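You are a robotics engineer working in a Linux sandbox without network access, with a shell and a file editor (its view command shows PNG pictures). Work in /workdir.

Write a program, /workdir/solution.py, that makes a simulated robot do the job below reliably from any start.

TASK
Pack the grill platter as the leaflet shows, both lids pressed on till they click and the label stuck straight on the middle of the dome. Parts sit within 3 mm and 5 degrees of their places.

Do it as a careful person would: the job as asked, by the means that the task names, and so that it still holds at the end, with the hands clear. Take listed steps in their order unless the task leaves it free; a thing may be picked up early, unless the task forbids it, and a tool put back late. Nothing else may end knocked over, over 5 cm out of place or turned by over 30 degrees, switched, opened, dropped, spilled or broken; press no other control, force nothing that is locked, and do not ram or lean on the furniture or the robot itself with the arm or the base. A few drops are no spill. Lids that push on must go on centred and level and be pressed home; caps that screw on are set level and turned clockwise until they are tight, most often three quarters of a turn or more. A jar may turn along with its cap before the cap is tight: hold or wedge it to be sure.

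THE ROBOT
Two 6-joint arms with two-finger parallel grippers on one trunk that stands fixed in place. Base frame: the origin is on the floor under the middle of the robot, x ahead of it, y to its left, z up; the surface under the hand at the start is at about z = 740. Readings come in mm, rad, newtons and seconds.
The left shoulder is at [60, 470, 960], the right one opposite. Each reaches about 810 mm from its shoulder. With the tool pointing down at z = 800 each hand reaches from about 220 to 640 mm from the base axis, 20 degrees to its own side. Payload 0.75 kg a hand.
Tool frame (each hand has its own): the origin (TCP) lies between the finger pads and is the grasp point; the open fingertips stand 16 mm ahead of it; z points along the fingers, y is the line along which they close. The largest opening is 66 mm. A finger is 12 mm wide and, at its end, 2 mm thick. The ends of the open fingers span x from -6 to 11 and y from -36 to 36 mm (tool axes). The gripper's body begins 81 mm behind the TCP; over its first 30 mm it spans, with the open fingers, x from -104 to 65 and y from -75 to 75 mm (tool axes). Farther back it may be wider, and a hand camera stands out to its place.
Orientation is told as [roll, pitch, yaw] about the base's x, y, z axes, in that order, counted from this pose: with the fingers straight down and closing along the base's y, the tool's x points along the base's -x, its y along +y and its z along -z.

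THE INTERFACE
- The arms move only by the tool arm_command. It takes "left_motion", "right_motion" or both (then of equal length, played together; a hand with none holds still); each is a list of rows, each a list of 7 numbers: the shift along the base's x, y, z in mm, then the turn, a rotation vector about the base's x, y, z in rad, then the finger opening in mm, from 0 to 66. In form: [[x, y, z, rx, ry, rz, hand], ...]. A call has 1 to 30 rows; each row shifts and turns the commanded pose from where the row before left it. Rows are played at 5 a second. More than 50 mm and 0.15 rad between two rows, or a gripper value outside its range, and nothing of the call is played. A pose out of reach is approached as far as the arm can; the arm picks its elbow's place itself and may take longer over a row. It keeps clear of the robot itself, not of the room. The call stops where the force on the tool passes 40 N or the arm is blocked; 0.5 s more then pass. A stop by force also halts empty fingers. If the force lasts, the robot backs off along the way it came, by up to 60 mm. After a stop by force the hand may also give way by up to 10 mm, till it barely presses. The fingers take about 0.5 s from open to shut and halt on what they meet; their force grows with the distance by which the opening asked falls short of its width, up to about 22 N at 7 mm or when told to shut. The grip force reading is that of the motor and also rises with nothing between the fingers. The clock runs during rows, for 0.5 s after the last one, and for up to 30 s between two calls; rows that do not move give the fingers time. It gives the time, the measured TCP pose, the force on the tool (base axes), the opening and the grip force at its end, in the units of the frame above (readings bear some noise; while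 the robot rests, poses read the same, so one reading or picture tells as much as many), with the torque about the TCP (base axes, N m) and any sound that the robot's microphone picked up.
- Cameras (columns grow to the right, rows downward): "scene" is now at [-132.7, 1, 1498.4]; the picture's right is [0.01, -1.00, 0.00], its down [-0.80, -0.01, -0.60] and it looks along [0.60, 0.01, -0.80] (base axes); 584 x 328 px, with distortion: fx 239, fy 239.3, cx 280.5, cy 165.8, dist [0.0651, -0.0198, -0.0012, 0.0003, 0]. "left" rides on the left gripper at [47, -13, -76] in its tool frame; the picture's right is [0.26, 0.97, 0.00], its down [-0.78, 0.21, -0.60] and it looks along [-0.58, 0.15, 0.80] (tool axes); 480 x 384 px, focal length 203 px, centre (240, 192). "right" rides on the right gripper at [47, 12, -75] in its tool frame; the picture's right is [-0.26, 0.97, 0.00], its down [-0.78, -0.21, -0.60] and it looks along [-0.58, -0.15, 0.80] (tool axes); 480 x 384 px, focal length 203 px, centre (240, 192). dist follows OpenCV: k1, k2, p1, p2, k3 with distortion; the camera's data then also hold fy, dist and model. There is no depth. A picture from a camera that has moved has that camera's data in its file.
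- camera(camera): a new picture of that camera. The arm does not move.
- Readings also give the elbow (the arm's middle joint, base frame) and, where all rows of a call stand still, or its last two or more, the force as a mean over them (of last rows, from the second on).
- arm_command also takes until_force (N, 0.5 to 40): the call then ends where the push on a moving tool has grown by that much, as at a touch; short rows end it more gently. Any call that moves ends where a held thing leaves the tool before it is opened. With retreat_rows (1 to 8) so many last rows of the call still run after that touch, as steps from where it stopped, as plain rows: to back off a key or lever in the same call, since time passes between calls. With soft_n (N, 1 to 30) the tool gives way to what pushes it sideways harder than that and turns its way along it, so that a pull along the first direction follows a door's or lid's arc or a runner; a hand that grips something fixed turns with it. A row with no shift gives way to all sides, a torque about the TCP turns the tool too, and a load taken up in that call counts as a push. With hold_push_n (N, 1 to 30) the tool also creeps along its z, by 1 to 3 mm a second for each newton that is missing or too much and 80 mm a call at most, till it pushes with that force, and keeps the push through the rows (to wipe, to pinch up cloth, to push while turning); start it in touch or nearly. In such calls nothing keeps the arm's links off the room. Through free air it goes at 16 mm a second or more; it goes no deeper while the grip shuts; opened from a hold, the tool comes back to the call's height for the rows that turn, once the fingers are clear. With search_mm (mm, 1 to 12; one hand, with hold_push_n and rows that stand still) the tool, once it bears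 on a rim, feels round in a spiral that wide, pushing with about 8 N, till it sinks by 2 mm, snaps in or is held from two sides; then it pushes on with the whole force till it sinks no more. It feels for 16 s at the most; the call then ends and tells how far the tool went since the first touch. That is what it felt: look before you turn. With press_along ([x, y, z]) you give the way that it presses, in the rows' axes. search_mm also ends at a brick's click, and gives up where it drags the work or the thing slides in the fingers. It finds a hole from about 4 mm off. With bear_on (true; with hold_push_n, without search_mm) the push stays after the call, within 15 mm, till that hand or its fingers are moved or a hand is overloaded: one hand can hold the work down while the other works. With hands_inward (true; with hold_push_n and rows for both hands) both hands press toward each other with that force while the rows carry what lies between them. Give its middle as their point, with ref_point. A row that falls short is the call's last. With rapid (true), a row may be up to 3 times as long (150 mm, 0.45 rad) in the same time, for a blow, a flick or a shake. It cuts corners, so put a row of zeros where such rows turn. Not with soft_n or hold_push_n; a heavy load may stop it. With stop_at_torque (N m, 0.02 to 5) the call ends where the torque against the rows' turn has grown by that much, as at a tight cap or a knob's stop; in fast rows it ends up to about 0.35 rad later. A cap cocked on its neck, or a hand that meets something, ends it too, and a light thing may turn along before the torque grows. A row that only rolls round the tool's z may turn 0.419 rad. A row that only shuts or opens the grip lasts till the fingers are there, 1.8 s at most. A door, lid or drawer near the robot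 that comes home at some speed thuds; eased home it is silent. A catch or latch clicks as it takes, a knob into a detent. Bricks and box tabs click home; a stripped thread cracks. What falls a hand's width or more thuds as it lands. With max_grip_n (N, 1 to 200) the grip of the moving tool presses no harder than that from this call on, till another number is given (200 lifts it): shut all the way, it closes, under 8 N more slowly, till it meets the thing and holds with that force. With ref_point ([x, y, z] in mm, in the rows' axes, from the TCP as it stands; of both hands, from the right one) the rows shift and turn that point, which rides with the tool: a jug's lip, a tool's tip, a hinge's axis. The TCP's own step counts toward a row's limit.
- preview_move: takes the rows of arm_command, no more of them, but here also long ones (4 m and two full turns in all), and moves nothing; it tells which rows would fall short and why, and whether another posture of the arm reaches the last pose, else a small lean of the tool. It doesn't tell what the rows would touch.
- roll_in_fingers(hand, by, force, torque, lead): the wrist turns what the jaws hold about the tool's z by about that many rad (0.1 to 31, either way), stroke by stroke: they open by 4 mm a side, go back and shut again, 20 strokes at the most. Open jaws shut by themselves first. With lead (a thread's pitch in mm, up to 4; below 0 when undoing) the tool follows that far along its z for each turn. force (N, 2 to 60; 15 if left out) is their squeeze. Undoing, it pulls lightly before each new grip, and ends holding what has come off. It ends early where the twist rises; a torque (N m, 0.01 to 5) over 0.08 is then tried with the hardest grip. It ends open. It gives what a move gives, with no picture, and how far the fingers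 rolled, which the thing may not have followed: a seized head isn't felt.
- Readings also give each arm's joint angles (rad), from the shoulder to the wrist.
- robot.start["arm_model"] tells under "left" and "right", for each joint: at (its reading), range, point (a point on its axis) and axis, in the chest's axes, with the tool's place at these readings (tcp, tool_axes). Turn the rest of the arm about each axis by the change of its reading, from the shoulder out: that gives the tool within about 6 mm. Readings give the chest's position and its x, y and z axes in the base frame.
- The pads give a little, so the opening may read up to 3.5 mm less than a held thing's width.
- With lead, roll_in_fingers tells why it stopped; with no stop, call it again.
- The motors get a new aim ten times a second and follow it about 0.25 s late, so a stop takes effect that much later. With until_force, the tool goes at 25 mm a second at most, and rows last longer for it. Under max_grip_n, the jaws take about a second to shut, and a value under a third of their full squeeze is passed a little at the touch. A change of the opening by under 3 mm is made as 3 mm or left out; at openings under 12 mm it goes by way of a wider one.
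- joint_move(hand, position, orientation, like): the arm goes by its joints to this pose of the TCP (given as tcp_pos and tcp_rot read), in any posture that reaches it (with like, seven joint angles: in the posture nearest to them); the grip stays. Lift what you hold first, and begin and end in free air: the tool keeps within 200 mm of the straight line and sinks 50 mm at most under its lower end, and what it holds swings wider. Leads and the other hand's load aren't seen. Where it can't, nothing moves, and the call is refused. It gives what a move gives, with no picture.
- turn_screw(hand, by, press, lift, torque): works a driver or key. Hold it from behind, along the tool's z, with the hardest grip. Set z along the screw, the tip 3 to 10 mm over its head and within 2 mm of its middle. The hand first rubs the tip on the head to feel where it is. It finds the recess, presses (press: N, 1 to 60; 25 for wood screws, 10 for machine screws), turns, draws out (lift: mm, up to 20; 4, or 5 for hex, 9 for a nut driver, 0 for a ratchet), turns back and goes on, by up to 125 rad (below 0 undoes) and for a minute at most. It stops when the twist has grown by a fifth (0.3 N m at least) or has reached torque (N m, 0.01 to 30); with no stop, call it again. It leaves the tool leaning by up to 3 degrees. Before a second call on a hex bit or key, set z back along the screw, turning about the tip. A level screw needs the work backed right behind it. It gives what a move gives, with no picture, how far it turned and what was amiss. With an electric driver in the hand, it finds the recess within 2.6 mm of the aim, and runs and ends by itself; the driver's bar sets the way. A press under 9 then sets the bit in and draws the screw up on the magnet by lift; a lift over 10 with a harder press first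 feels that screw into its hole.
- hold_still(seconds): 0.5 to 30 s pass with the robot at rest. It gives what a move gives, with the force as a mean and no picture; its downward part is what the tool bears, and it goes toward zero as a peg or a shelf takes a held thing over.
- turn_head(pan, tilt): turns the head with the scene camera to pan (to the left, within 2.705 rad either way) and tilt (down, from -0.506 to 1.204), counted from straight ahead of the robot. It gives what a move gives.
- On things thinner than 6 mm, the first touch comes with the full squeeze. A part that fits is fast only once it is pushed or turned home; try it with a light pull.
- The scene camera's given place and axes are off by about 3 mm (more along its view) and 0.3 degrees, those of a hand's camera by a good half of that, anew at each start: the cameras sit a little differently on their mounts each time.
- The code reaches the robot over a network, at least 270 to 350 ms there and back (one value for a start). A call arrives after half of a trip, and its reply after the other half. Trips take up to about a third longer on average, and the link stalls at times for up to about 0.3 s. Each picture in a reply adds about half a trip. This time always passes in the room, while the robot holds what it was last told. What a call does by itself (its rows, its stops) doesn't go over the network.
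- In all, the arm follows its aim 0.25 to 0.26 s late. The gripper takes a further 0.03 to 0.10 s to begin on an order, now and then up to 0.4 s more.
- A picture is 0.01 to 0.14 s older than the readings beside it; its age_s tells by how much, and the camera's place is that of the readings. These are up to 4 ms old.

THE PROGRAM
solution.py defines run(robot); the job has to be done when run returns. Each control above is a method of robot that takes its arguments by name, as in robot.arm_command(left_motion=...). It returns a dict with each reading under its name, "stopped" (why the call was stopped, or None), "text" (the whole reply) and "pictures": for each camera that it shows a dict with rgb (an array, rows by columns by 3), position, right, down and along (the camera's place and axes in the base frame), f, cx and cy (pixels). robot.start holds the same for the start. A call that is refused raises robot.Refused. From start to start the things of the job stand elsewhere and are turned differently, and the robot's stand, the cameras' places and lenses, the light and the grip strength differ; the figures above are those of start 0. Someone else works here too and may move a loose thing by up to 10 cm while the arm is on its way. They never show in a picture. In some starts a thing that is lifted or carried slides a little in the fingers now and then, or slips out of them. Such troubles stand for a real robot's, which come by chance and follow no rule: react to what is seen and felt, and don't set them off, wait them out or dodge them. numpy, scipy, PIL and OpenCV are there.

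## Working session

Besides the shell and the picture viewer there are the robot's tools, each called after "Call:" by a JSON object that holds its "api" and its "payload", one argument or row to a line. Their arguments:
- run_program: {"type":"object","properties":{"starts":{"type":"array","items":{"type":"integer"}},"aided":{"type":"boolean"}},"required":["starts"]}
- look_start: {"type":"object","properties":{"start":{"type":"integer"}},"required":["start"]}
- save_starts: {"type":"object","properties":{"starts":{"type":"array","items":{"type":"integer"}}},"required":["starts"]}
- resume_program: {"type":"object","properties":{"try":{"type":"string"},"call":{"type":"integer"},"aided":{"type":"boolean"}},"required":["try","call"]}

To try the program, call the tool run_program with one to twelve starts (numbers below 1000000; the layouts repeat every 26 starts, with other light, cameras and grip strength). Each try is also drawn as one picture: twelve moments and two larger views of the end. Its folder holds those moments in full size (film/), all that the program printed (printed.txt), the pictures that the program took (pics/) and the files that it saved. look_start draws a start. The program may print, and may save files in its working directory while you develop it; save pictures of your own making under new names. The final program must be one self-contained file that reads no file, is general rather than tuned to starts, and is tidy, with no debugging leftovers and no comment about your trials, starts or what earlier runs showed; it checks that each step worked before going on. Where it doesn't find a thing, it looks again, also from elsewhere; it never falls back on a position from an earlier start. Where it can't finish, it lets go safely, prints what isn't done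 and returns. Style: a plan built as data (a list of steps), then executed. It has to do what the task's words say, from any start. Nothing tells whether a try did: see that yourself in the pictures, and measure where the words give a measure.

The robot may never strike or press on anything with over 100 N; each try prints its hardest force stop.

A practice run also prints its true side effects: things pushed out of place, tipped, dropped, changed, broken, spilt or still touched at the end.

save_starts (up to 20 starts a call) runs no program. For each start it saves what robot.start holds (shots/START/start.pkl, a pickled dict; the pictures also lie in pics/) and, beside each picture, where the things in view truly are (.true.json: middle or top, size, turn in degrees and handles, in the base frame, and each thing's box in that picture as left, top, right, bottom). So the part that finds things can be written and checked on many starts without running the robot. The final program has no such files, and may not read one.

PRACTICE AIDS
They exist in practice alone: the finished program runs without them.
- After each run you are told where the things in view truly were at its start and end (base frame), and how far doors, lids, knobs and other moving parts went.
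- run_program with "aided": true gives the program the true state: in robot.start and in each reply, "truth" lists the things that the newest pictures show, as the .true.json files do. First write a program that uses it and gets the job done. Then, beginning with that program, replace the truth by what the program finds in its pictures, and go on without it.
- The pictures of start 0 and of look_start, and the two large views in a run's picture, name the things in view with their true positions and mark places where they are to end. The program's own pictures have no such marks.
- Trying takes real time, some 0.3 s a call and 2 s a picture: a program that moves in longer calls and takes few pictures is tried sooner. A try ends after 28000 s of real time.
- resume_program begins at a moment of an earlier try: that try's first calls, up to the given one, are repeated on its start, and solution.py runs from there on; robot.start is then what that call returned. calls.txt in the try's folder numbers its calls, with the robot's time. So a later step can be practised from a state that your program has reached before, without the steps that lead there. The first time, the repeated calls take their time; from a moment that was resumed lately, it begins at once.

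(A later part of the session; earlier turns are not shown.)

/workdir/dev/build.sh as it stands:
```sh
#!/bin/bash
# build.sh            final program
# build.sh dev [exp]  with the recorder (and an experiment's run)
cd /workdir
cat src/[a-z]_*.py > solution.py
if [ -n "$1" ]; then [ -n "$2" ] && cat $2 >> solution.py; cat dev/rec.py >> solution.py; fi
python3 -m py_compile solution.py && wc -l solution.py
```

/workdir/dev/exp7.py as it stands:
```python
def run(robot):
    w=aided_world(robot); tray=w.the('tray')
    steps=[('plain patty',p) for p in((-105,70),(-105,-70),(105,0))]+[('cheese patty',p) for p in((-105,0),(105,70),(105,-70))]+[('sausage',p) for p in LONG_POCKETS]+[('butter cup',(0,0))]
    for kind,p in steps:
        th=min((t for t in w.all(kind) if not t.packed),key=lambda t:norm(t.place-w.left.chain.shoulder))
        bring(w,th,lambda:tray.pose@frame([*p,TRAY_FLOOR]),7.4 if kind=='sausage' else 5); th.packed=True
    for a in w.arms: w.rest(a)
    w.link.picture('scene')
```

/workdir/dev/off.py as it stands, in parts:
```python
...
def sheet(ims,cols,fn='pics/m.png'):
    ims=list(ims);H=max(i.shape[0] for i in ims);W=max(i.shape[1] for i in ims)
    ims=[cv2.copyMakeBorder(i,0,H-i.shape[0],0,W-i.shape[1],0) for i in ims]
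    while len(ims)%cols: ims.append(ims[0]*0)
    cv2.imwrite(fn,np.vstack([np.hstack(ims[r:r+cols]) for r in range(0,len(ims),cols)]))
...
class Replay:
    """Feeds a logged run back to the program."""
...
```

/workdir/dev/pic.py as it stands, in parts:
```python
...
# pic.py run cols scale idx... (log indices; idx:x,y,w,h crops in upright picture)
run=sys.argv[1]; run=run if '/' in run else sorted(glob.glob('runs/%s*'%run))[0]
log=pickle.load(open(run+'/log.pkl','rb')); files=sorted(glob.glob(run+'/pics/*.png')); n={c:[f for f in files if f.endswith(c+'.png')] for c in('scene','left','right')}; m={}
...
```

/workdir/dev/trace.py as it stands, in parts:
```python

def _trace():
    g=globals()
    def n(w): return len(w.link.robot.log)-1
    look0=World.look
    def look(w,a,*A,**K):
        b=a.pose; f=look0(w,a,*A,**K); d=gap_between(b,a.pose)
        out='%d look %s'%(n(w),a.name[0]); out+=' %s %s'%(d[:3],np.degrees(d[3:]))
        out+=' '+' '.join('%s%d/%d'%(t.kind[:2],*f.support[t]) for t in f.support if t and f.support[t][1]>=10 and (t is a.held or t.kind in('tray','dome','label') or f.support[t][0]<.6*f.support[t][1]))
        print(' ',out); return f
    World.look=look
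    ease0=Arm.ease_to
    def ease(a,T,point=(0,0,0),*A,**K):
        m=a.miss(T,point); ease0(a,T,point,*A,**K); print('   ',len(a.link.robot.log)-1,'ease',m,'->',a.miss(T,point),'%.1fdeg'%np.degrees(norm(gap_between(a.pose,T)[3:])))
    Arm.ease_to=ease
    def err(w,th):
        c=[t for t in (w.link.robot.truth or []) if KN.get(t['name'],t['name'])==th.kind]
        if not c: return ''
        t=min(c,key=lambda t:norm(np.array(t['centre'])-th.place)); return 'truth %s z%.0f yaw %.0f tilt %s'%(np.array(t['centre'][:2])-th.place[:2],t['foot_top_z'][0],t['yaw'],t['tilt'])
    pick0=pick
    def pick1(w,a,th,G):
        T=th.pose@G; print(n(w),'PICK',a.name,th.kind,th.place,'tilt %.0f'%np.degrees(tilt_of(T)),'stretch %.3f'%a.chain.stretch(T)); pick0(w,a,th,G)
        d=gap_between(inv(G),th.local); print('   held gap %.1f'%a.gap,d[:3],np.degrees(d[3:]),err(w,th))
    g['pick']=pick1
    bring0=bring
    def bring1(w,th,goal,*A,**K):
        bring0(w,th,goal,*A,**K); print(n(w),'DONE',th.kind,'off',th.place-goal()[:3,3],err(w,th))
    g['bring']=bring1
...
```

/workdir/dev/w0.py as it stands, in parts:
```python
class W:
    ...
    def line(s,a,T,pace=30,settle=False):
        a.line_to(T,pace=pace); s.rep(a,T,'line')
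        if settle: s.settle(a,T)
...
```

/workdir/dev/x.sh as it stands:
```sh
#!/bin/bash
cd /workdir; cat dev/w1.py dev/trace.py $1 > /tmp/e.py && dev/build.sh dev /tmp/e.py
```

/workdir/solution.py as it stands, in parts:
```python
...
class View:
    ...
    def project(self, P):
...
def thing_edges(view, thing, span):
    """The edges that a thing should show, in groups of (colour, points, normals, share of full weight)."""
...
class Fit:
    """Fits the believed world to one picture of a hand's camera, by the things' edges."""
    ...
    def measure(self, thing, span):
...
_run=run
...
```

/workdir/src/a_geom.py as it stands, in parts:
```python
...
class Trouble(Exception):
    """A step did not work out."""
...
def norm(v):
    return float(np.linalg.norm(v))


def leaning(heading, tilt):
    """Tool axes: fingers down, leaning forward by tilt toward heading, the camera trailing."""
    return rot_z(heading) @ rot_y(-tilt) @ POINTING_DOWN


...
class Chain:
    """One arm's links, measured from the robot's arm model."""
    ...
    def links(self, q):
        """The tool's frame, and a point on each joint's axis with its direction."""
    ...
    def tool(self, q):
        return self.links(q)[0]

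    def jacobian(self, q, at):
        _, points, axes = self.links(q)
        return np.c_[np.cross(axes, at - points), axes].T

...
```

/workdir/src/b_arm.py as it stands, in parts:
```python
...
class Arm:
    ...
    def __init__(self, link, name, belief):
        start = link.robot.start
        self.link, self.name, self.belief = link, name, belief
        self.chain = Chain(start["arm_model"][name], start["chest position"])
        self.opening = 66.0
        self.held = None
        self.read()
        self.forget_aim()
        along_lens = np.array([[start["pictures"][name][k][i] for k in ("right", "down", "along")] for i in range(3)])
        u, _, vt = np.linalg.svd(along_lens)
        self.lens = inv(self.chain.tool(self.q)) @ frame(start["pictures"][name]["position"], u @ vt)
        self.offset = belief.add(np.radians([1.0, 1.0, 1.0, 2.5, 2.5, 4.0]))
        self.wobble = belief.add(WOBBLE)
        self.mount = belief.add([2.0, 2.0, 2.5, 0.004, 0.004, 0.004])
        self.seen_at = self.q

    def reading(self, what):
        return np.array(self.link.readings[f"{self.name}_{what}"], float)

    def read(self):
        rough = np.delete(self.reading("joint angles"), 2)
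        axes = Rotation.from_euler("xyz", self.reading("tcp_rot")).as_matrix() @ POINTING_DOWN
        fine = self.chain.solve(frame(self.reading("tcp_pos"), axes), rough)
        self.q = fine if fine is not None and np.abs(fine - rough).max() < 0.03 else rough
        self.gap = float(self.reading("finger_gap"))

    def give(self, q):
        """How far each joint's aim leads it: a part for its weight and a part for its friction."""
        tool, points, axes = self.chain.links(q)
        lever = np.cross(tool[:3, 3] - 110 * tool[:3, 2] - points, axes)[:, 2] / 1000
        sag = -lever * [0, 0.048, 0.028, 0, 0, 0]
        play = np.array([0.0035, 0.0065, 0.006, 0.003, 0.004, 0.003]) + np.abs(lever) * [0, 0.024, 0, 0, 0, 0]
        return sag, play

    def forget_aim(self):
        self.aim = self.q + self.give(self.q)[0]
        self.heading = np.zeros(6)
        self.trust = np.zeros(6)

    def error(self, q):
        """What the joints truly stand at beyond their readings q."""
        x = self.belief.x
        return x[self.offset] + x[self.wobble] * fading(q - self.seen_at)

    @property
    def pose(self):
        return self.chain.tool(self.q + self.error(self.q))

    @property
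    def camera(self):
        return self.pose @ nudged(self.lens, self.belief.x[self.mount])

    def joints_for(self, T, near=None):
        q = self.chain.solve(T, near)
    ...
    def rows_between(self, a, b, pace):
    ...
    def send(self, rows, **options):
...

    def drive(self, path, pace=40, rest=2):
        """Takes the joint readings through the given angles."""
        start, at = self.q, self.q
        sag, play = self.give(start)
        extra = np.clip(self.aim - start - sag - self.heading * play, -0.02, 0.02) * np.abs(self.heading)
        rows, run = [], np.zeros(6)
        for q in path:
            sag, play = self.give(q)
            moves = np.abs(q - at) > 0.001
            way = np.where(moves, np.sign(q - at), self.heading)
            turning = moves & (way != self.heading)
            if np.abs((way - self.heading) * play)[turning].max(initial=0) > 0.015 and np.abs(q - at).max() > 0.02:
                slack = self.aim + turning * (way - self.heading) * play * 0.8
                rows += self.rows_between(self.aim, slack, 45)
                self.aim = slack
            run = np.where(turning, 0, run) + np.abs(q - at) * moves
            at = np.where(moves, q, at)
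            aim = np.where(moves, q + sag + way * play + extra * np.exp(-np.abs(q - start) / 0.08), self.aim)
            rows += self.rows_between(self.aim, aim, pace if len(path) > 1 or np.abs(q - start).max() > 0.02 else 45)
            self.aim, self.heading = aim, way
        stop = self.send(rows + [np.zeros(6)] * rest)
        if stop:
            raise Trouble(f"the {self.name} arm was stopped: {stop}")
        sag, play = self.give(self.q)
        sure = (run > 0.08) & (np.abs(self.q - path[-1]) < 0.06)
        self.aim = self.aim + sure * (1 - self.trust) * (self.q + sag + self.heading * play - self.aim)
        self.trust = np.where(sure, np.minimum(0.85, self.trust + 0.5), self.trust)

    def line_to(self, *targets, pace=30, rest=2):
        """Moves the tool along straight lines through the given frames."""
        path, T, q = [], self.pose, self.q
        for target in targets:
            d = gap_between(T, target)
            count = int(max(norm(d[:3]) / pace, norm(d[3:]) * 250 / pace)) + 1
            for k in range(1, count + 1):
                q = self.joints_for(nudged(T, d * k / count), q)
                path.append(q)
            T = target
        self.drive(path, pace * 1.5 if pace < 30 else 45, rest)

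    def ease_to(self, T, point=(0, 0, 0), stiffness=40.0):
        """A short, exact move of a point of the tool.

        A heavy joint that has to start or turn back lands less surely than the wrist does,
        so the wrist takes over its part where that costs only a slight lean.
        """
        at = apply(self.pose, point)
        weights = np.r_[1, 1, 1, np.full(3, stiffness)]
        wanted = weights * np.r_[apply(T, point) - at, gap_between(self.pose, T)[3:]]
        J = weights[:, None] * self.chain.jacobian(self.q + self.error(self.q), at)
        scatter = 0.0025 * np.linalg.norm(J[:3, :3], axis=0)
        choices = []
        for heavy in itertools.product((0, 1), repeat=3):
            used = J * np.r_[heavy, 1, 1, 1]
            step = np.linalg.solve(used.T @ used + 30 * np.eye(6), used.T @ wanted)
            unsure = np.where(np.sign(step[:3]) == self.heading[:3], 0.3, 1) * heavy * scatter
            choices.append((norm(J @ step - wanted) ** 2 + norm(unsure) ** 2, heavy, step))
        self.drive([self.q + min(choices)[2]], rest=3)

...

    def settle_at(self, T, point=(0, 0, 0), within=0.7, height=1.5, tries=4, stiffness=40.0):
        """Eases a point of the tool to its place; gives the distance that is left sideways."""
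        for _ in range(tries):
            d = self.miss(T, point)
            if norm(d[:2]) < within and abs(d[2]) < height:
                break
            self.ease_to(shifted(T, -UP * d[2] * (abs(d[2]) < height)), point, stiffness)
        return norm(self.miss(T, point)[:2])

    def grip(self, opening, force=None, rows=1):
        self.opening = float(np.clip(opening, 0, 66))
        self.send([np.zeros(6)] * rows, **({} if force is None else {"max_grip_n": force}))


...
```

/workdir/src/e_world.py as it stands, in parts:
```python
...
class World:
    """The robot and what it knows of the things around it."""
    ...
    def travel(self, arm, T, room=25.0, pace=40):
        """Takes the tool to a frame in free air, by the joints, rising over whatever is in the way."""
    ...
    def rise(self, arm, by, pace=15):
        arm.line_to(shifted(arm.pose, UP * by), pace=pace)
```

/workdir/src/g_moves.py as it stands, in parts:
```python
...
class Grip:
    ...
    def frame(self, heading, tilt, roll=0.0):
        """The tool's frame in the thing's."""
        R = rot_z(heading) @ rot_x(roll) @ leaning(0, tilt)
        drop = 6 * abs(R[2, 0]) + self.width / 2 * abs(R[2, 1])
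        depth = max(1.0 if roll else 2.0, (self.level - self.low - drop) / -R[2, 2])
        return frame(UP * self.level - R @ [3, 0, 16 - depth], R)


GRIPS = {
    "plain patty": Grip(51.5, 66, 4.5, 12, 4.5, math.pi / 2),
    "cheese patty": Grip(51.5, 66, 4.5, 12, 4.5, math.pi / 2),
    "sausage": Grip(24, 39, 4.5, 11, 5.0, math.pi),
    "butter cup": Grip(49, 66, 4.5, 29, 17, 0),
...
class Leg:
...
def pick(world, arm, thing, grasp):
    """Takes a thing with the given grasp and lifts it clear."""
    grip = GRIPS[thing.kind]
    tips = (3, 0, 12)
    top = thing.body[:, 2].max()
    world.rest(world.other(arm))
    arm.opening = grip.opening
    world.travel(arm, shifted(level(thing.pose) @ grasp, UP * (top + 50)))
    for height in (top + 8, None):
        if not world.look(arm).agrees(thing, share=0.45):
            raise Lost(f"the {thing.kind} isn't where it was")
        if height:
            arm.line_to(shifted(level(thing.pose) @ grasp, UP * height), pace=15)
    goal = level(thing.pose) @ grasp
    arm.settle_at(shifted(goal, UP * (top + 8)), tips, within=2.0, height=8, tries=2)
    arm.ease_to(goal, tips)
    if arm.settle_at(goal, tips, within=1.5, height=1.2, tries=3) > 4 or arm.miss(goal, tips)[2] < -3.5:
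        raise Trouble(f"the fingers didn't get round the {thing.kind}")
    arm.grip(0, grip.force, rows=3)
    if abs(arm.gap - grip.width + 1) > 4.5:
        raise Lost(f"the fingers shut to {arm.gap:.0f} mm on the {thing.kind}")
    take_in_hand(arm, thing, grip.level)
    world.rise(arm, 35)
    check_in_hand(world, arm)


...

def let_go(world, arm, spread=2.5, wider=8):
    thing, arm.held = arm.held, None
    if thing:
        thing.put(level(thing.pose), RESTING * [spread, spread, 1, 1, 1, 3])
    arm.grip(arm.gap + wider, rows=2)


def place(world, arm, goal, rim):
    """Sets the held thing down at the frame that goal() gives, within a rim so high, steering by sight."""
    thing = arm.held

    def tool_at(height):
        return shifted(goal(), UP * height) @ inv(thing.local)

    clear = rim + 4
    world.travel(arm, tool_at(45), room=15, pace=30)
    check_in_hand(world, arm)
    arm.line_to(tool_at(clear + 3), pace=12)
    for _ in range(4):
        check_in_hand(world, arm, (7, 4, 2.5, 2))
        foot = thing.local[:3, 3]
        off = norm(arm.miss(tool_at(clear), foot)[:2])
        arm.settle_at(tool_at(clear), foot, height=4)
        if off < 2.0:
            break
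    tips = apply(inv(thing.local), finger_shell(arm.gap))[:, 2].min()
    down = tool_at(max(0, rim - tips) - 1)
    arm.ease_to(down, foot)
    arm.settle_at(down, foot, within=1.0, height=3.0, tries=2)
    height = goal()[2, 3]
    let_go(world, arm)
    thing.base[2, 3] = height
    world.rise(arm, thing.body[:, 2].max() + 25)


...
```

View /workdir/pics/m.png

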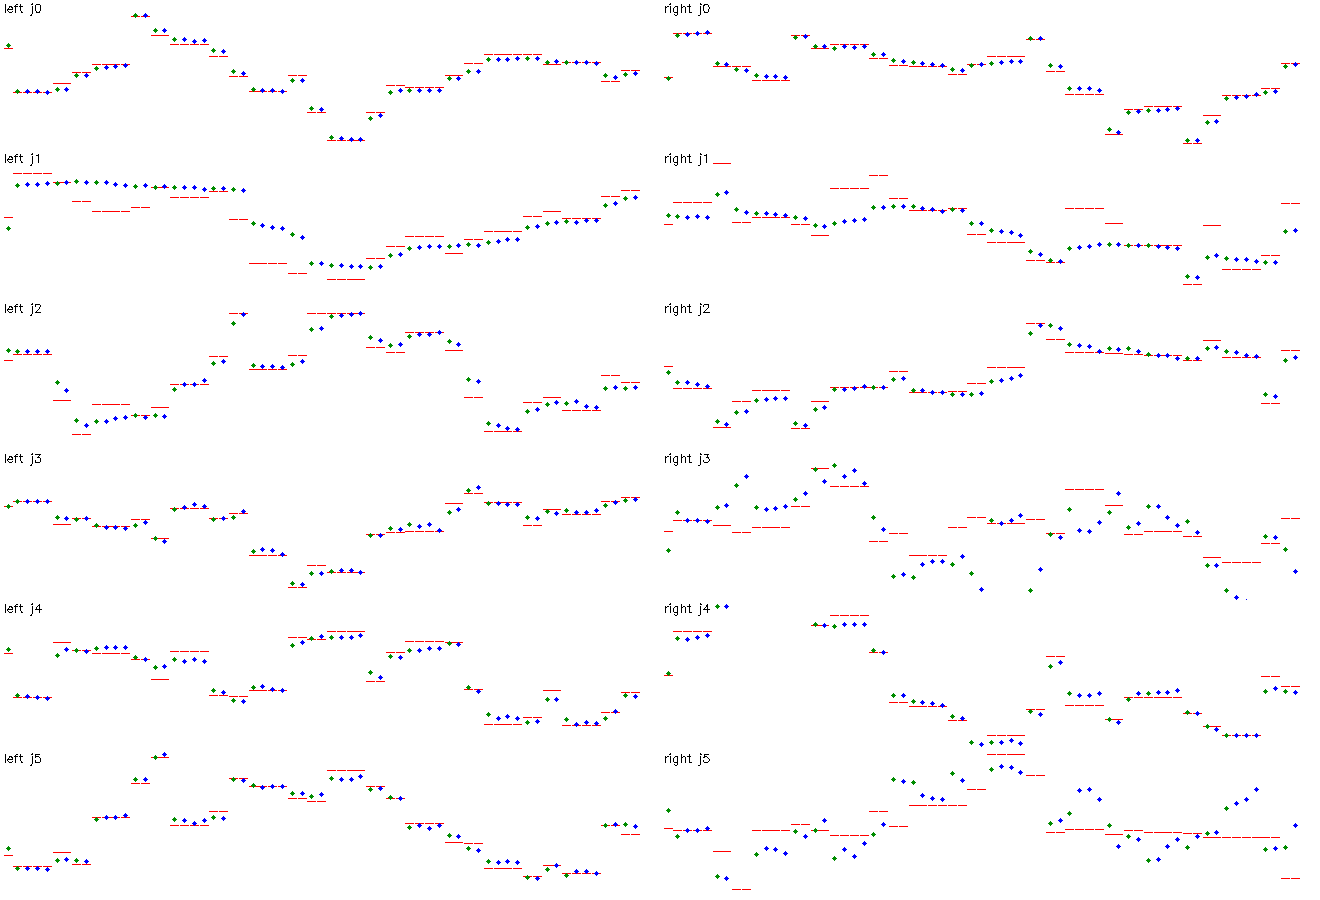

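```bash
cd /workdir && cat > dev/t15.py <<'E'
exec(open('dev/off.py').read())
st=pickle.load(open('shots/1/start.pkl','rb')); ch={n:Chain(st['arm_model'][n],st['chest position']) for n in('left','right')}
D=pickle.load(open(f'runs/018_start1/steps.pkl','rb')); name='left'
d=[x for x in D if x[0]==name]; print(np.round(d[0][4],2).tolist())
f=lambda v:' '.join('%5.1f'%x for x in v)
for i,x in enumerate(d[:45]):
    tau=ch[name].jacobian(x[4],ch[name].tool(x[4])[:3,3]).T@np.r_[x[5]/1000,x[6]]
    print(x[1][0],'%5.1f'%x[2],'daim',f((x[3]-d[max(i-1,0)][3])[[1,2,4]]*1000),'| dq',f((x[4]-d[max(i-1,0)][4])[[1,2,4]]*1000),'| lead',f((x[3]-x[4])*1000),'| tau',f(tau[[0,1,2,4]]))
E
python3 dev/t15.py
```

```text
[0.37, 0.62, 1.41, 0.16, 0.85, -0.51]
s   6.4 daim   0.0   0.0   0.0 | dq   0.0   0.0   0.0 | lead  -3.5  -5.9 -16.1   3.0  -4.0  -3.0 | tau   0.4   0.6   1.8   1.1
s   7.6 daim  40.0   5.0 -40.0 | dq  39.2  -0.6 -42.1 | lead  -2.0  -5.1 -10.4   3.5  -1.9   5.5 | tau  -0.0  -0.2   0.5   0.5
h   9.0 daim   0.0   0.0   0.0 | dq   0.2   0.3  -0.5 | lead  -1.8  -5.3 -10.8   3.4  -1.4   5.8 | tau   0.1  -0.1   0.5   0.5
h  10.8 daim   0.0   0.0   0.0 | dq   0.5   0.2  -0.8 | lead  -1.5  -5.8 -10.9   3.5  -0.6   5.2 | tau   0.2  -0.9  -0.2   0.2
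h  14.7 daim   0.0   0.0   0.0 | dq   1.1  -0.2  -0.8 | lead  -0.8  -6.9 -10.7   3.1   0.2   6.2 | tau   0.2  -0.5   0.5   0.6
s  15.7 daim  -8.0 -41.3  50.0 | dq  -0.0 -28.3  38.5 | lead   4.6 -14.9 -23.7  -3.6  11.7  11.0 | tau   0.1   1.1   2.0   1.1
h  17.1 daim   0.0   0.0   0.0 | dq   1.0  -7.1   6.0 | lead   4.2 -15.9 -16.6  -2.7   5.7   9.4 | tau  -0.1   0.6   1.6   0.9
s  18.1 daim -18.0 -30.9  -7.5 | dq   0.6 -27.7  -1.1 | lead   1.7 -34.5 -19.8   4.5  -0.6  -0.2 | tau   0.2   1.1   1.2   0.5
h  19.5 daim   0.0   0.0   0.0 | dq  -0.8  -4.5  -0.9 | lead   1.6 -33.8 -15.3   3.2   0.2   0.8 | tau  -0.0   1.3   1.2   0.4
s  20.6 daim  -8.5  26.8  -2.6 | dq  -0.4   4.2   2.2 | lead   2.5 -41.8   7.3   2.5  -4.6   5.1 | tau  -0.1  -0.8  -2.1  -1.3
h  21.9 daim   0.0   0.0   0.0 | dq  -0.0  -0.1   1.7 | lead   1.8 -41.8   7.3   4.0  -6.3   3.4 | tau  -0.4   0.4  -1.4  -1.2
h  23.7 daim   0.0   0.0   0.0 | dq  -1.3   2.0  -0.8 | lead   1.3 -40.6   5.4   4.1  -5.6   3.0 | tau  -0.1   0.1  -1.4  -1.1
h  27.6 daim   0.0   0.0   0.0 | dq  -1.3   1.8   0.3 | lead   0.4 -39.3   3.6   5.0  -5.9   1.6 | tau  -0.3   0.2  -1.1  -1.0
s  28.6 daim   3.6  -9.9  -5.0 | dq  -0.7   1.8  -8.8 | lead  -1.2 -35.0  -8.1   9.2  -2.1   0.1 | tau   0.2   0.7  -0.0  -0.2
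h  30.0 daim   0.0   0.0   0.0 | dq   0.5  -1.9  -1.7 | lead  -1.8 -35.5  -6.2   5.7  -0.4  -0.2 | tau  -0.3   0.1  -0.6  -0.4
s  31.1 daim  17.7   7.6 -18.7 | dq  -1.9   1.8  -7.2 | lead  -5.4 -15.9  -0.4   3.6 -11.9   3.5 | tau  -0.2   0.1   0.0   0.0
h  32.4 daim   0.0   0.0   0.0 | dq   0.7  -0.8   0.5 | lead  -5.4 -16.7   0.4   5.7 -12.4   1.2 | tau   0.0  -0.6  -0.2   0.1
s  33.5 daim  -8.7  20.7  26.0 | dq  -0.1  24.3   6.3 | lead  -5.0 -25.3  -3.2   3.7   7.3  -2.5 | tau  -0.1  -0.1  -1.4  -1.0
h  34.8 daim   0.0   0.0   0.0 | dq  -0.5   4.0  -2.1 | lead  -5.0 -24.8  -7.2   2.7   9.5  -1.4 | tau  -0.1  -0.4  -1.5  -1.0
h  36.7 daim   0.0   0.0   0.0 | dq   0.1   0.4   1.9 | lead  -3.6 -24.9  -7.6  -0.4   7.6   1.1 | tau   0.3  -0.3  -1.0  -0.6
h  40.5 daim   0.0   0.0   0.0 | dq  -1.6   3.5  -1.6 | lead  -3.7 -23.3 -11.0   1.5   9.2  -1.0 | tau  -0.3  -0.4  -0.7  -0.4
s  41.6 daim   5.5  25.5 -40.5 | dq   0.5  15.3 -26.5 | lead  -5.8 -18.3  -0.8   3.5  -4.8   8.8 | tau  -0.1  -1.1  -1.7  -0.7
h  43.1 daim   0.0   0.0   0.0 | dq  -0.2   2.3  -2.0 | lead  -5.2 -18.1  -3.1   3.0  -2.9  10.0 | tau   0.5  -0.6  -1.1  -0.5
s  44.1 daim -25.9  39.1  -0.4 | dq  -0.1  34.8  -6.4 | lead  -4.7 -43.9   1.3   6.5   3.2   4.9 | tau   0.1  -0.3  -2.1  -1.4
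h  45.5 daim   0.0   0.0   0.0 | dq  -1.5   8.0  -1.6 | lead  -3.4 -42.4  -6.7   1.0   4.8   5.8 | tau   0.1   0.1  -1.9  -1.3
s  46.7 daim -39.4 -50.7   4.7 | dq -30.2 -46.6  13.2 | lead  -2.2 -51.6 -10.7  -1.3  -3.7   2.6 | tau  -0.5   1.8   1.2   0.2
h  48.0 daim   0.0   0.0   0.0 | dq  -1.4  -0.7   0.4 | lead  -1.8 -50.2 -10.0  -2.8  -4.1   4.7 | tau  -0.2   1.6   0.2  -0.3
h  49.9 daim   0.0   0.0   0.0 | dq  -1.4   0.1  -2.2 | lead  -1.2 -48.8 -10.0  -1.9  -1.9   3.4 | tau  -0.3   1.3   0.1  -0.3
h  53.7 daim   0.0   0.0   0.0 | dq  -1.7  -1.0  -0.9 | lead  -0.7 -47.0  -9.0   1.9  -1.0   3.9 | tau   0.2   0.8  -0.3  -0.4
s  54.8 daim  -9.6  12.0  48.5 | dq  -5.1   3.2  41.1 | lead   3.9 -51.5  -0.2  -0.5   6.4  -0.6 | tau  -0.3   0.4  -1.5  -1.3
h  56.1 daim   0.0   0.0   0.0 | dq  -2.8   2.0   2.6 | lead   3.8 -48.7  -2.3   0.4   3.8  -0.3 | tau  -0.3  -0.2  -2.1  -1.5
s  57.2 daim -27.2  39.0  -1.6 | dq -23.3  29.5   3.2 | lead  -4.5 -52.6   7.2  10.9  -1.0  -1.3 | tau  -0.4  -0.2  -2.2  -1.6
h  58.6 daim   0.0   0.0   0.0 | dq  -0.5   0.7   2.2 | lead  -3.9 -52.2   6.5  10.5  -3.2  -3.3 | tau   0.1   0.0  -1.9  -1.4
s  59.6 daim  21.6  -0.7   6.8 | dq  -1.6  11.3  -0.8 | lead  -3.3 -29.0  -5.5   2.1   4.5  10.2 | tau   0.1  -0.6  -1.7  -1.0
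h  61.1 daim   0.0   0.0   0.0 | dq  -0.3   0.9  -0.2 | lead  -2.3 -28.6  -6.4   0.8   4.7  11.1 | tau   0.1   0.0  -0.9  -0.6
h  63.0 daim   0.0   0.0   0.0 | dq  -0.7   0.9  -0.1 | lead  -1.8 -27.9  -7.3   0.7   4.8  11.7 | tau   0.2  -0.5  -1.2  -0.7
h  66.8 daim   0.0   0.0   0.0 | dq  -0.2   0.3   1.5 | lead  -1.9 -27.8  -7.6   2.5   3.3   8.6 | tau   0.0   0.2  -0.4  -0.3
s  67.9 daim  19.2 -30.6 -44.9 | dq  -0.3 -21.1 -33.5 | lead   4.8  -8.3 -17.1   4.4  -8.1   5.8 | tau   0.1   0.3   2.1   1.4
h  69.2 daim   0.0   0.0   0.0 | dq   0.6  -2.9  -4.1 | lead   2.9  -8.8 -14.2   4.0  -4.0   4.9 | tau  -0.2   0.4   1.6   1.0
s  70.3 daim  11.4  -4.9  26.3 | dq  10.0  -4.4  18.7 | lead   6.3  -7.4 -14.7  -0.9   3.7   3.1 | tau   0.4   0.7   2.3   1.3
h  71.7 daim   0.0   0.0   0.0 | dq   0.9   0.1  -0.3 | lead   3.8  -8.3 -14.8   0.3   4.0   3.9 | tau  -0.6   0.7   1.7   0.9
s  72.7 daim   8.6  18.3   9.7 | dq   5.2   7.3   6.4 | lead   2.6  -5.0  -3.7  -3.4   7.3   6.9 | tau   0.1  -0.9  -0.9  -0.4
h  74.0 daim   0.0   0.0   0.0 | dq   0.9   2.1  -0.4 | lead   2.1  -5.9  -5.8  -1.7   7.7   5.7 | tau  -0.2  -1.2  -1.2  -0.4
h  75.9 daim   0.0   0.0   0.0 | dq   1.0  -0.0   1.9 | lead   2.1  -6.9  -5.8  -3.3   5.9   7.8 | tau  -0.2  -1.1  -0.8  -0.2
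h  79.8 daim   0.0   0.0   0.0 | dq   0.5   2.0  -0.2 | lead   2.1  -7.4  -7.8   2.1   6.1   5.5 | tau   0.7  -0.7  -0.0   0.2
```

```bash
cd /workdir && cat > dev/exp8.py <<'E'
def run(robot):
    w=World(robot); out=[]
    a,T=w.left,frame([560,250,850],leaning(-0.8,0.3))
    w.travel(a,T); aim=a.aim.copy()
    def rec(tag):
        a.read(); out.append((a.name,tag,w.link.readings['t'],aim.copy(),a.q.copy(),a.reading('contact_force'),a.reading('moment'),a.reading('joint angles')))
    rec('start')
    for j,st in ((4,.004),(3,.004),(0,.003),(2,.004),(1,.007)):
        for s in [1]*6+[-1]*9+[1]*6+[-3,3,-3,3]:
            new=aim.copy(); new[j]+=s*st
            a.send(a.rows_between(aim,new,45)+[np.zeros(6)]*2); aim=new; rec('j%d'%j)
    pickle.dump(out,open('steps.pkl','wb'))
E
dev/x.sh dev/exp8.py; cat > dev/t14.py <<'E'
exec(open('dev/off.py').read())
D=pickle.load(open(sorted(glob.glob('runs/*/steps.pkl'))[-1],'rb')); d=D
A=np.array([x[3] for x in d]); Q=np.array([x[4] for x in d]); F=np.array([x[5] for x in d]); cells=[]
for j in range(7):
    im=np.full((130,1300,3),255,np.uint8); X=lambda i:int(8+i*10.2)
    for i in range(len(d)):
        if j<6:
            y=lambda v:int(70-(v-A[0,j])*(1300 if j==1 else 2200))
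            cv2.line(im,(X(i)-4,y(A[i,j])),(X(i)+4,y(A[i,j])),(0,0,255),1); cv2.circle(im,(X(i),y(Q[i,j]+np.median(A[:,j]-Q[:,j]))),2,(255,0,0),-1)
        else:
            for k in range(3): cv2.circle(im,(X(i),int(65-F[i,k]*5)),2,[(0,0,255),(0,160,0),(255,0,0)][k],-1)
    cv2.putText(im,f'j{j}',(3,12),0,.4,(0,0,0)); im[-1]=0; cells.append(im)
sheet(cells,1)
E
```

```text
1251 solution.py
```

Call:
{"api": "run_program", "payload": {
  "starts": [1],
  "aided": true
}}

```text
start 1: the program ran to its end; ended at 190 s after 126 calls; force stops 0; side effects: none; picture: runs/019_start1/film.png
truly, at the start (base frame, mm): platter tray middle [514.0, 201.0, 753.0], turned -90.0 degrees; plain patty middle [313.0, -83.0, 757.0], turned -92.0 degrees; cheese-topped patty middle [403.0, -87.0, 758.0], turned -92.0 degrees; plain patty middle [310.0, -168.0, 757.0], turned -92.0 degrees; cheese-topped patty middle [400.0, -172.0, 758.0], turned -92.0 degrees; plain patty middle [306.0, -253.0, 757.0], turned -92.0 degrees; cheese-topped patty middle [396.0, -257.0, 758.0], turned -92.0 degrees; beef sausage middle [267.0, 219.0, 759.0], turned -86.0 degrees; beef sausage middle [277.0, 80.0, 759.0], turned -86.0 degrees; beef sausage middle [317.0, 223.0, 759.0], turned -86.0 degrees; beef sausage middle [327.0, 83.0, 759.0], turned -86.0 degrees; butter cup middle [516.0, -17.0, 756.0], turned -109.0 degrees; platter label middle [666.0, -174.0, 815.0], turned -103.0 degrees; cup lid middle [604.0, -26.0, 745.0], turned -72.0 degrees; clear dome lid middle [469.0, 549.0, 771.0], turned 7.0 degrees; sausage board middle [297.0, 151.0, 744.0], turned -86.0 degrees
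truly, at the end (base frame, mm): platter tray middle [514.0, 201.0, 753.0], turned -90.0 degrees; plain patty middle [313.0, -83.0, 757.0], turned -92.0 degrees; cheese-topped patty middle [403.0, -87.0, 758.0], turned -92.0 degrees; plain patty middle [310.0, -168.0, 757.0], turned -92.0 degrees; cheese-topped patty middle [400.0, -172.0, 758.0], turned -92.0 degrees; plain patty middle [306.0, -253.0, 757.0], turned -92.0 degrees; cheese-topped patty middle [396.0, -257.0, 758.0], turned -92.0 degrees; beef sausage middle [267.0, 219.0, 759.0], turned -86.0 degrees; beef sausage middle [277.0, 80.0, 759.0], turned -86.0 degrees; beef sausage middle [317.0, 223.0, 759.0], turned -86.0 degrees; beef sausage middle [327.0, 83.0, 759.0], turned -86.0 degrees; butter cup middle [516.0, -17.0, 756.0], turned -109.0 degrees; platter label middle [666.0, -174.0, 815.0], turned -103.0 degrees; cup lid middle [604.0, -26.0, 745.0], turned -72.0 degrees; clear dome lid middle [469.0, 549.0, 771.0], turned 7.0 degrees; leaflet middle [781.0, 270.0, 873.0], turned -88.0 degrees
```

```bash
cd /workdir && python3 dev/t14.py
```

```text
(no output)
```

View /workdir/pics/m.png

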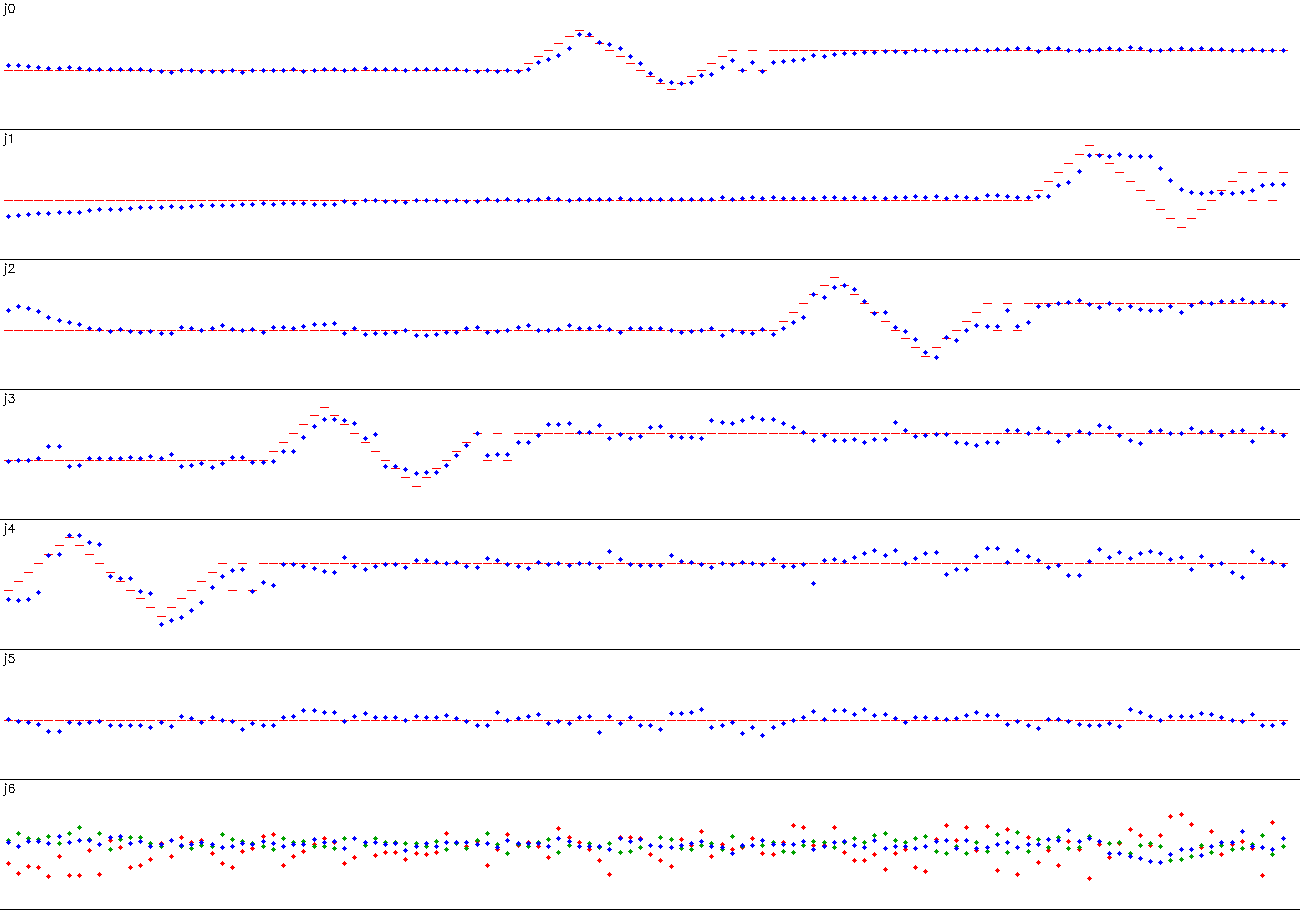

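```bash
cd /workdir
python3 - <<'E'
p='src/b_arm.py'; s=open(p).read()
a=s.index("    def give("); b=s.index("    def error(")
s=s[:a]+'''    def give(self, q):
        """How far each joint's aim has to lead it: a part for its weight and a part for its friction."""
        tool, points, axes = self.chain.links(q)
        lever = np.cross(tool[:3, 3] - 110 * tool[:3, 2] - points, axes)[:, 2] / 1000
        sag = -lever * [0, 0.048, 0.028, 0, 0, 0]
        play = np.array([0.0035, 0.0055, 0.006, 0.003, 0.004, 0.003]) + np.abs(lever) * [0, 0.022, 0, 0, 0, 0]
        return sag + self.learnt[:, 0], np.maximum(play + self.learnt[:, 1], 0.001)

    def learn(self, short, way, travel):
        """Mends the two parts of the give by how far the joints fell short, coming from the given sides."""
        self.doubt[:, 0, 0] += 0.0006 ** 2 + (0.005 * min(travel, 1)) ** 2
        self.doubt[:, 1, 1] += 0.0002 ** 2 + (0.001 * min(travel, 1)) ** 2
        for j in np.nonzero(way)[0]:
            h = np.array([1, way[j]])
            spread = h @ self.doubt[j] @ h + (0.003 if j else 0.0015) ** 2
            gain = self.doubt[j] @ h / spread
            self.learnt[j] += gain * np.clip(short[j], -3 * math.sqrt(spread), 3 * math.sqrt(spread))
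            self.doubt[j] -= np.outer(gain, gain) * spread

    def forget_aim(self):
        """After a stop the robot's command is not known: take it to be where the arm is."""
        self.learnt[:, 0] = 0
        self.doubt[:, 0, :] = self.doubt[:, :, 0] = 0
        self.doubt[:, 0, 0] = 0.015 ** 2
        self.aim = self.q + self.give(self.q)[0]

'''+s[b:]
s=s.replace("        self.read()\n        self.forget_aim()\n        along","        self.learnt = np.zeros((6, 2))\n        self.doubt = np.tile(np.eye(2) * 0.003 ** 2, (6, 1, 1))\n        self.read()\n        self.forget_aim()\n        along")
a=s.index("    def drive("); b=s.index("    def line_to(")
s=s[:a]+'''    def aim_at(self, aim, pace=45):
        rows, self.aim = self.rows_between(self.aim, aim, pace), aim
        return rows

    def drive(self, path, pace=40, free=True):
        """Takes the joint readings through the given angles, and ends with no joint urged on."""
        start = at = self.q
        rows, way = [], np.zeros(6)
        for q in path:
            sag, play = self.give(q)
            moves = np.abs(q - at) > 0.001
            slack = (np.where(moves, np.sign(q - at), way) - way) * play
            if np.abs(slack).max() > 0.01 and np.abs(q - at).max() > 0.015:
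                rows += self.aim_at(self.aim + 0.8 * slack)
            way, at = np.where(moves, np.sign(q - at), way), np.where(moves, q, at)
            rows += self.aim_at(at + sag + way * play, pace)
        rows += [np.zeros(6)] * 4 + self.aim_at(at + sag)
        stop = self.send(rows)
        if stop:
            raise Trouble(f"the {self.name} arm was stopped: {stop}")
        if free:
            self.learn(at - self.q, way, norm(at - start))

'''+s[b:]
s=s.replace("def line_to(self, *targets, pace=30, rest=2):","def line_to(self, *targets, pace=30, free=True):").replace("if pace < 30 else 45, rest)","if pace < 30 else 45, free)")
s=s.replace("""            unsure = np.where(np.sign(step[:3]) == self.heading[:3], 0.3, 1) * heavy * scatter
""","").replace("norm(unsure) ** 2","norm(heavy * scatter) ** 2").replace("min(choices)[2]], rest=3)","min(choices)[2]])").replace("scatter = 0.0025 *","scatter = 0.002 *")
s=s.replace("""        A heavy joint that has to start or turn back lands less surely than the wrist does,
        so the wrist takes over its part where that costs only a slight lean.""","""        A heavy joint lands less surely than the wrist does, so the wrist takes over its part
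        where that costs only a slight lean.""")
s=s.replace("within=0.7, height=1.5","within=1.0, height=1.5")
open(p,'w').write(s)
p='src/g_moves.py'; s=open(p).read()
s=s.replace("4.5, 12, 4.5,","4.5, 13, 6.0,").replace("4.5, 11, 5.0,","4.5, 11, 5.5,")
s=s.replace("down = tool_at(max(0, rim - tips) - 1)","down = tool_at(max(0, rim + 1.2 - tips))")
s=s.replace("within=1.0, height=3.0, tries=2)","within=1.2, height=1.5, tries=3)")
s=s.replace('''    arm.grip(arm.gap + wider, rows=2)
''','''    arm.grip(arm.gap + wider, rows=2)
    for _ in range(3):
        if arm.gap > arm.opening - 2.5:
            break
        # The fingertips are caught inside a rim: ease them in, lift them a little and open again.
        opening = arm.opening
        arm.grip(arm.gap - 3)
        world.rise(arm, 3)
        arm.grip(opening, rows=2)
''').replace("spread=2.5, wider=8","spread=2.5, wider=9")
s=s.replace("abs(arm.gap - grip.width + 1) > 4.5","abs(arm.gap - grip.width + 2) > 4.5")
open(p,'w').write(s)
E
dev/x.sh dev/exp7.py
```

```text
1264 solution.py
```

Call:
{"api": "run_program", "payload": {
  "starts": [1],
  "aided": true
}}

```text
start 1: the program ran to its end; ended at 156 s after 62 calls; force stops 0; side effects: none; picture: runs/020_start1/film.png
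truly, at the start (base frame, mm): platter tray middle [514.0, 201.0, 753.0], turned -90.0 degrees; plain patty middle [313.0, -83.0, 757.0], turned -92.0 degrees; cheese-topped patty middle [403.0, -87.0, 758.0], turned -92.0 degrees; plain patty middle [310.0, -168.0, 757.0], turned -92.0 degrees; cheese-topped patty middle [400.0, -172.0, 758.0], turned -92.0 degrees; plain patty middle [306.0, -253.0, 757.0], turned -92.0 degrees; cheese-topped patty middle [396.0, -257.0, 758.0], turned -92.0 degrees; beef sausage middle [267.0, 219.0, 759.0], turned -86.0 degrees; beef sausage middle [277.0, 80.0, 759.0], turned -86.0 degrees; beef sausage middle [317.0, 223.0, 759.0], turned -86.0 degrees; beef sausage middle [327.0, 83.0, 759.0], turned -86.0 degrees; butter cup middle [516.0, -17.0, 756.0], turned -109.0 degrees; platter label middle [666.0, -174.0, 815.0], turned -103.0 degrees; cup lid middle [604.0, -26.0, 745.0], turned -72.0 degrees; clear dome lid middle [469.0, 549.0, 771.0], turned 7.0 degrees; sausage board middle [297.0, 151.0, 744.0], turned -86.0 degrees
truly, at the end (base frame, mm): platter tray middle [514.0, 201.0, 753.0], turned -90.0 degrees; plain patty middle [583.0, 307.0, 753.0], turned -91.0 degrees; cheese-topped patty middle [403.0, -87.0, 758.0], turned -92.0 degrees; plain patty middle [442.0, 305.0, 753.0], turned -1.0 degrees; cheese-topped patty middle [400.0, -172.0, 758.0], turned -92.0 degrees; plain patty middle [306.0, -253.0, 757.0], turned -92.0 degrees; cheese-topped patty middle [396.0, -257.0, 758.0], turned -92.0 degrees; beef sausage middle [267.0, 219.0, 759.0], turned -86.0 degrees; beef sausage middle [277.0, 80.0, 759.0], turned -86.0 degrees; beef sausage middle [317.0, 223.0, 759.0], turned -86.0 degrees; beef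 sausage middle [327.0, 83.0, 759.0], turned -86.0 degrees; butter cup middle [516.0, -17.0, 756.0], turned -109.0 degrees; platter label middle [666.0, -174.0, 815.0], turned -103.0 degrees; cup lid middle [604.0, -26.0, 745.0], turned -72.0 degrees; clear dome lid middle [469.0, 549.0, 771.0], turned 7.0 degrees; sausage board middle [297.0, 151.0, 744.0], turned -86.0 degrees
 l [ -0.0  -0.2   0.3] [ -0.0   0.0   0.0] pl65/83
   held gap 48.4 [ -1.8   0.6   1.5] [ -0.8  -0.8   0.2] truth [ -0.9   0.9] z773 yaw -93 tilt 0
  29 look l [ -2.3   4.1  -2.7] [  0.0   0.4  -0.5] tr161/177 pl61/84
  31 look l [ -0.4   0.5  -0.5] [ -0.0  -0.0  -0.1] tr154/185 pl63/84
    32 ease [  0.9  -1.6  -5.8] -> [  2.0   0.4  -0.8] 1.2deg
    33 ease [  2.0   0.4   0.0] -> [  0.2   0.5  -0.3] 1.2deg
    34 ease [  0.2   0.5  -9.1] -> [ -0.9  -0.4  -3.0] 1.0deg
    35 ease [ -0.9  -0.4  -3.0] -> [ -1.8   0.3  -2.3] 1.4deg
    36 ease [ -1.8   0.3  -2.3] -> [ -1.2   0.3  -1.3] 1.3deg
    37 ease [ -1.2   0.3   0.0] -> [ -0.0  -0.1   0.2] 1.2deg
  40 look l [ -0.6   0.2  -0.4] [ -0.0   0.1   0.1] tr218/264 pl49/91
40 DONE plain patty off [ -0.7  -0.1   0.0] truth [  0.6   0.3] z744 yaw -91 tilt 0
40 PICK left plain patty [310.2 -168.1 748.0] tilt 37 stretch 0.933
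  42 look l [ -1.6  -2.2   2.3] [ -0.4  -0.0  -0.2] 
  44 look l [ -1.4   0.0  -0.1] [  0.2   0.1  -0.3] 
    45 ease [ -1.8   0.2 -26.4] -> [ -0.2  -1.1  -0.5] 0.2deg
  48 look l [ -0.2  -0.1  -0.2] [  0.0   0.0  -0.0] pl53/83
   held gap 48.4 [  0.2  -0.0   2.9] [ -0.3  -0.4   0.5] truth [ -0.6   1.7] z780 yaw -92 tilt 1
  51 look l [  0.1  -1.8  -0.4] [ -0.1  -0.4   0.2] tr261/322 pl6/12 pl59/90
  53 look l [  0.2  -0.2  -0.6] [  0.1  -0.0   0.0] tr191/246 pl13/29 pl73/88
    54 ease [  3.0  -1.4   0.0] -> [  1.5  -1.0   1.1] 0.8deg
    55 ease [  1.5  -1.0   0.0] -> [ -0.8   0.8  -1.5] 0.4deg
    56 ease [ -0.8   0.8   0.0] -> [ -0.1  -1.4   0.3] 0.7deg
    57 ease [ -0.1  -1.4   0.0] -> [ -0.8   0.1  -0.3] 0.4deg
  58 look l [ -0.2   0.2  -0.1] [  0.1   0.0   0.0] tr184/235 pl11/31 pl71/89
    59 ease [ -0.7  -0.2  -8.6] -> [  1.0   0.1   0.8] 0.6deg
  62 look l [ -0.7  -0.2  -0.2] [ -0.1  -0.0   0.1] tr340/400 pl10/35 pl45/108
Traceback (most recent call last):
  File "solution.py", line 1262, in run
    try: _run(r)
         ~~~~^^^
  File "solution.py", line 1237, in run
    bring(w,th,lambda:tray.pose@frame([*p,TRAY_FLOOR]),7.4 if kind=='sausage' else 5); th.packed=True
    ~~~~~^^^^^^^^^^^^^^^^^^^^^^^^^^^^^^^^^^^^^^^^^^^^^^^^^^^^^^^^^^^^^^^^^^^^^^^^^^^^
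  File "solution.py", line 1229, in bring1
    bring0(w,th,goal,*A,**K); print(n(w),'DONE',th.kind,'off',th.place-goal()[:3,3],err(w,th))
    ~~~~~~^^^^^^^^^^^^^^^^^^
  File "solution.py", line 1172, in bring
    raise Lost(f"the {thing.kind} isn't where it was set down")
<run_path>.Lost: the plain patty isn't where it was set down
```

```bash
cd /workdir && python3 - <<'E'
p='dev/trace.py'; s=open(p).read()
s=s.replace("def _trace():\n","_tf=open('trace.txt','w',1)\ndef say(*a): print(*a,file=_tf)\ndef _trace():\n    print=say\n",1)
open(p,'w').write(s)
E
cat > dev/rp.py <<'E'
# rp.py run cols scale [-o] [map=red] idx... : replay a run with the current source (or its own: -o) and draw the fits of the looks
import sys,os
args=sys.argv[1:]; run_=args[0]; cols,sc=int(args[1]),float(args[2]); own='-o' in args; mp=[a[4:] for a in args if a.startswith('map=')]
crop=[list(map(int,a[1:].split(','))) for a in args[3:] if a[0]=='c']
idx=[int(a) for a in args[3:] if a.isdigit()]
exec(open('/workdir/dev/off.py').read())
run_=os.path.abspath(run_ if '/' in run_ else sorted(glob.glob('runs/%s*'%run_))[0]); os.chdir('/tmp')
src=open(run_+'/solution.py' if own else '/workdir/solution.py').read(); exec(compile(src,'solution.py','exec')); os.chdir('/workdir')
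R=Replay(run_,max(idx) if idx else None); ims=[]; keep0=Fit.keep
def keep(f):
    keep0(f); i=len(R.log)-1
    if i in idx:
        v=f.view; im=(255*np.clip(v.rgb[...,::-1]/255.,0,1)**.7).astype(np.uint8)
        if mp: m=v.maps[mp[0]]; im=np.repeat((255*(m-m.min())/(m.max()-m.min())).astype(np.uint8)[...,None],3,2)
        im=cv2.resize(im,None,fx=sc,fy=sc,interpolation=cv2.INTER_CUBIC)
        def dot(uv,c):
            for u in ((uv+.5)*sc-.5):
                if 0<=u[0]<im.shape[1]-1 and 0<=u[1]<im.shape[0]-1: im[int(u[1]+.5),int(u[0]+.5)]=c
        for t in f.things:
            for g in thing_edges(v,t,2): uv,d=v.project(g[1]); dot(uv[d>15],(0,255,255))
            for local,n,px,sh in f.measure(t,2)[0]: dot(px,(255,0,255) if mp else (0,255,0))
        if f.eye.name!='scene' if hasattr(f,'eye') else True: im=im[::-1,::-1].copy()
        if crop: x,y,w,h=[int(c*sc) for c in crop[0]]; im=im[y:y+h,x:x+w].copy()
        cv2.putText(im,str(i),(3,14),0,.5,(0,255,255)); ims.append(im)
Fit.keep=keep
os.chdir('/tmp')
try: _run(R)
except Replay.End: pass
except Exception: traceback.print_exc()
os.chdir('/workdir')
if ims: sheet(ims,cols)
E
dev/x.sh dev/exp7.py; python3 dev/rp.py 020 2 1.5 48 58 62 40
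```

```text
1267 solution.pyTraceback (most recent call last):
  File "/workdir/dev/rp.py", line 27, in <module>
    try: _run(R)
         ~~~~^^^
  File "solution.py", line 1240, in run
  File "solution.py", line 1232, in bring1
  File "solution.py", line 1172, in bring
Lost: the plain patty isn't where it was set down
```

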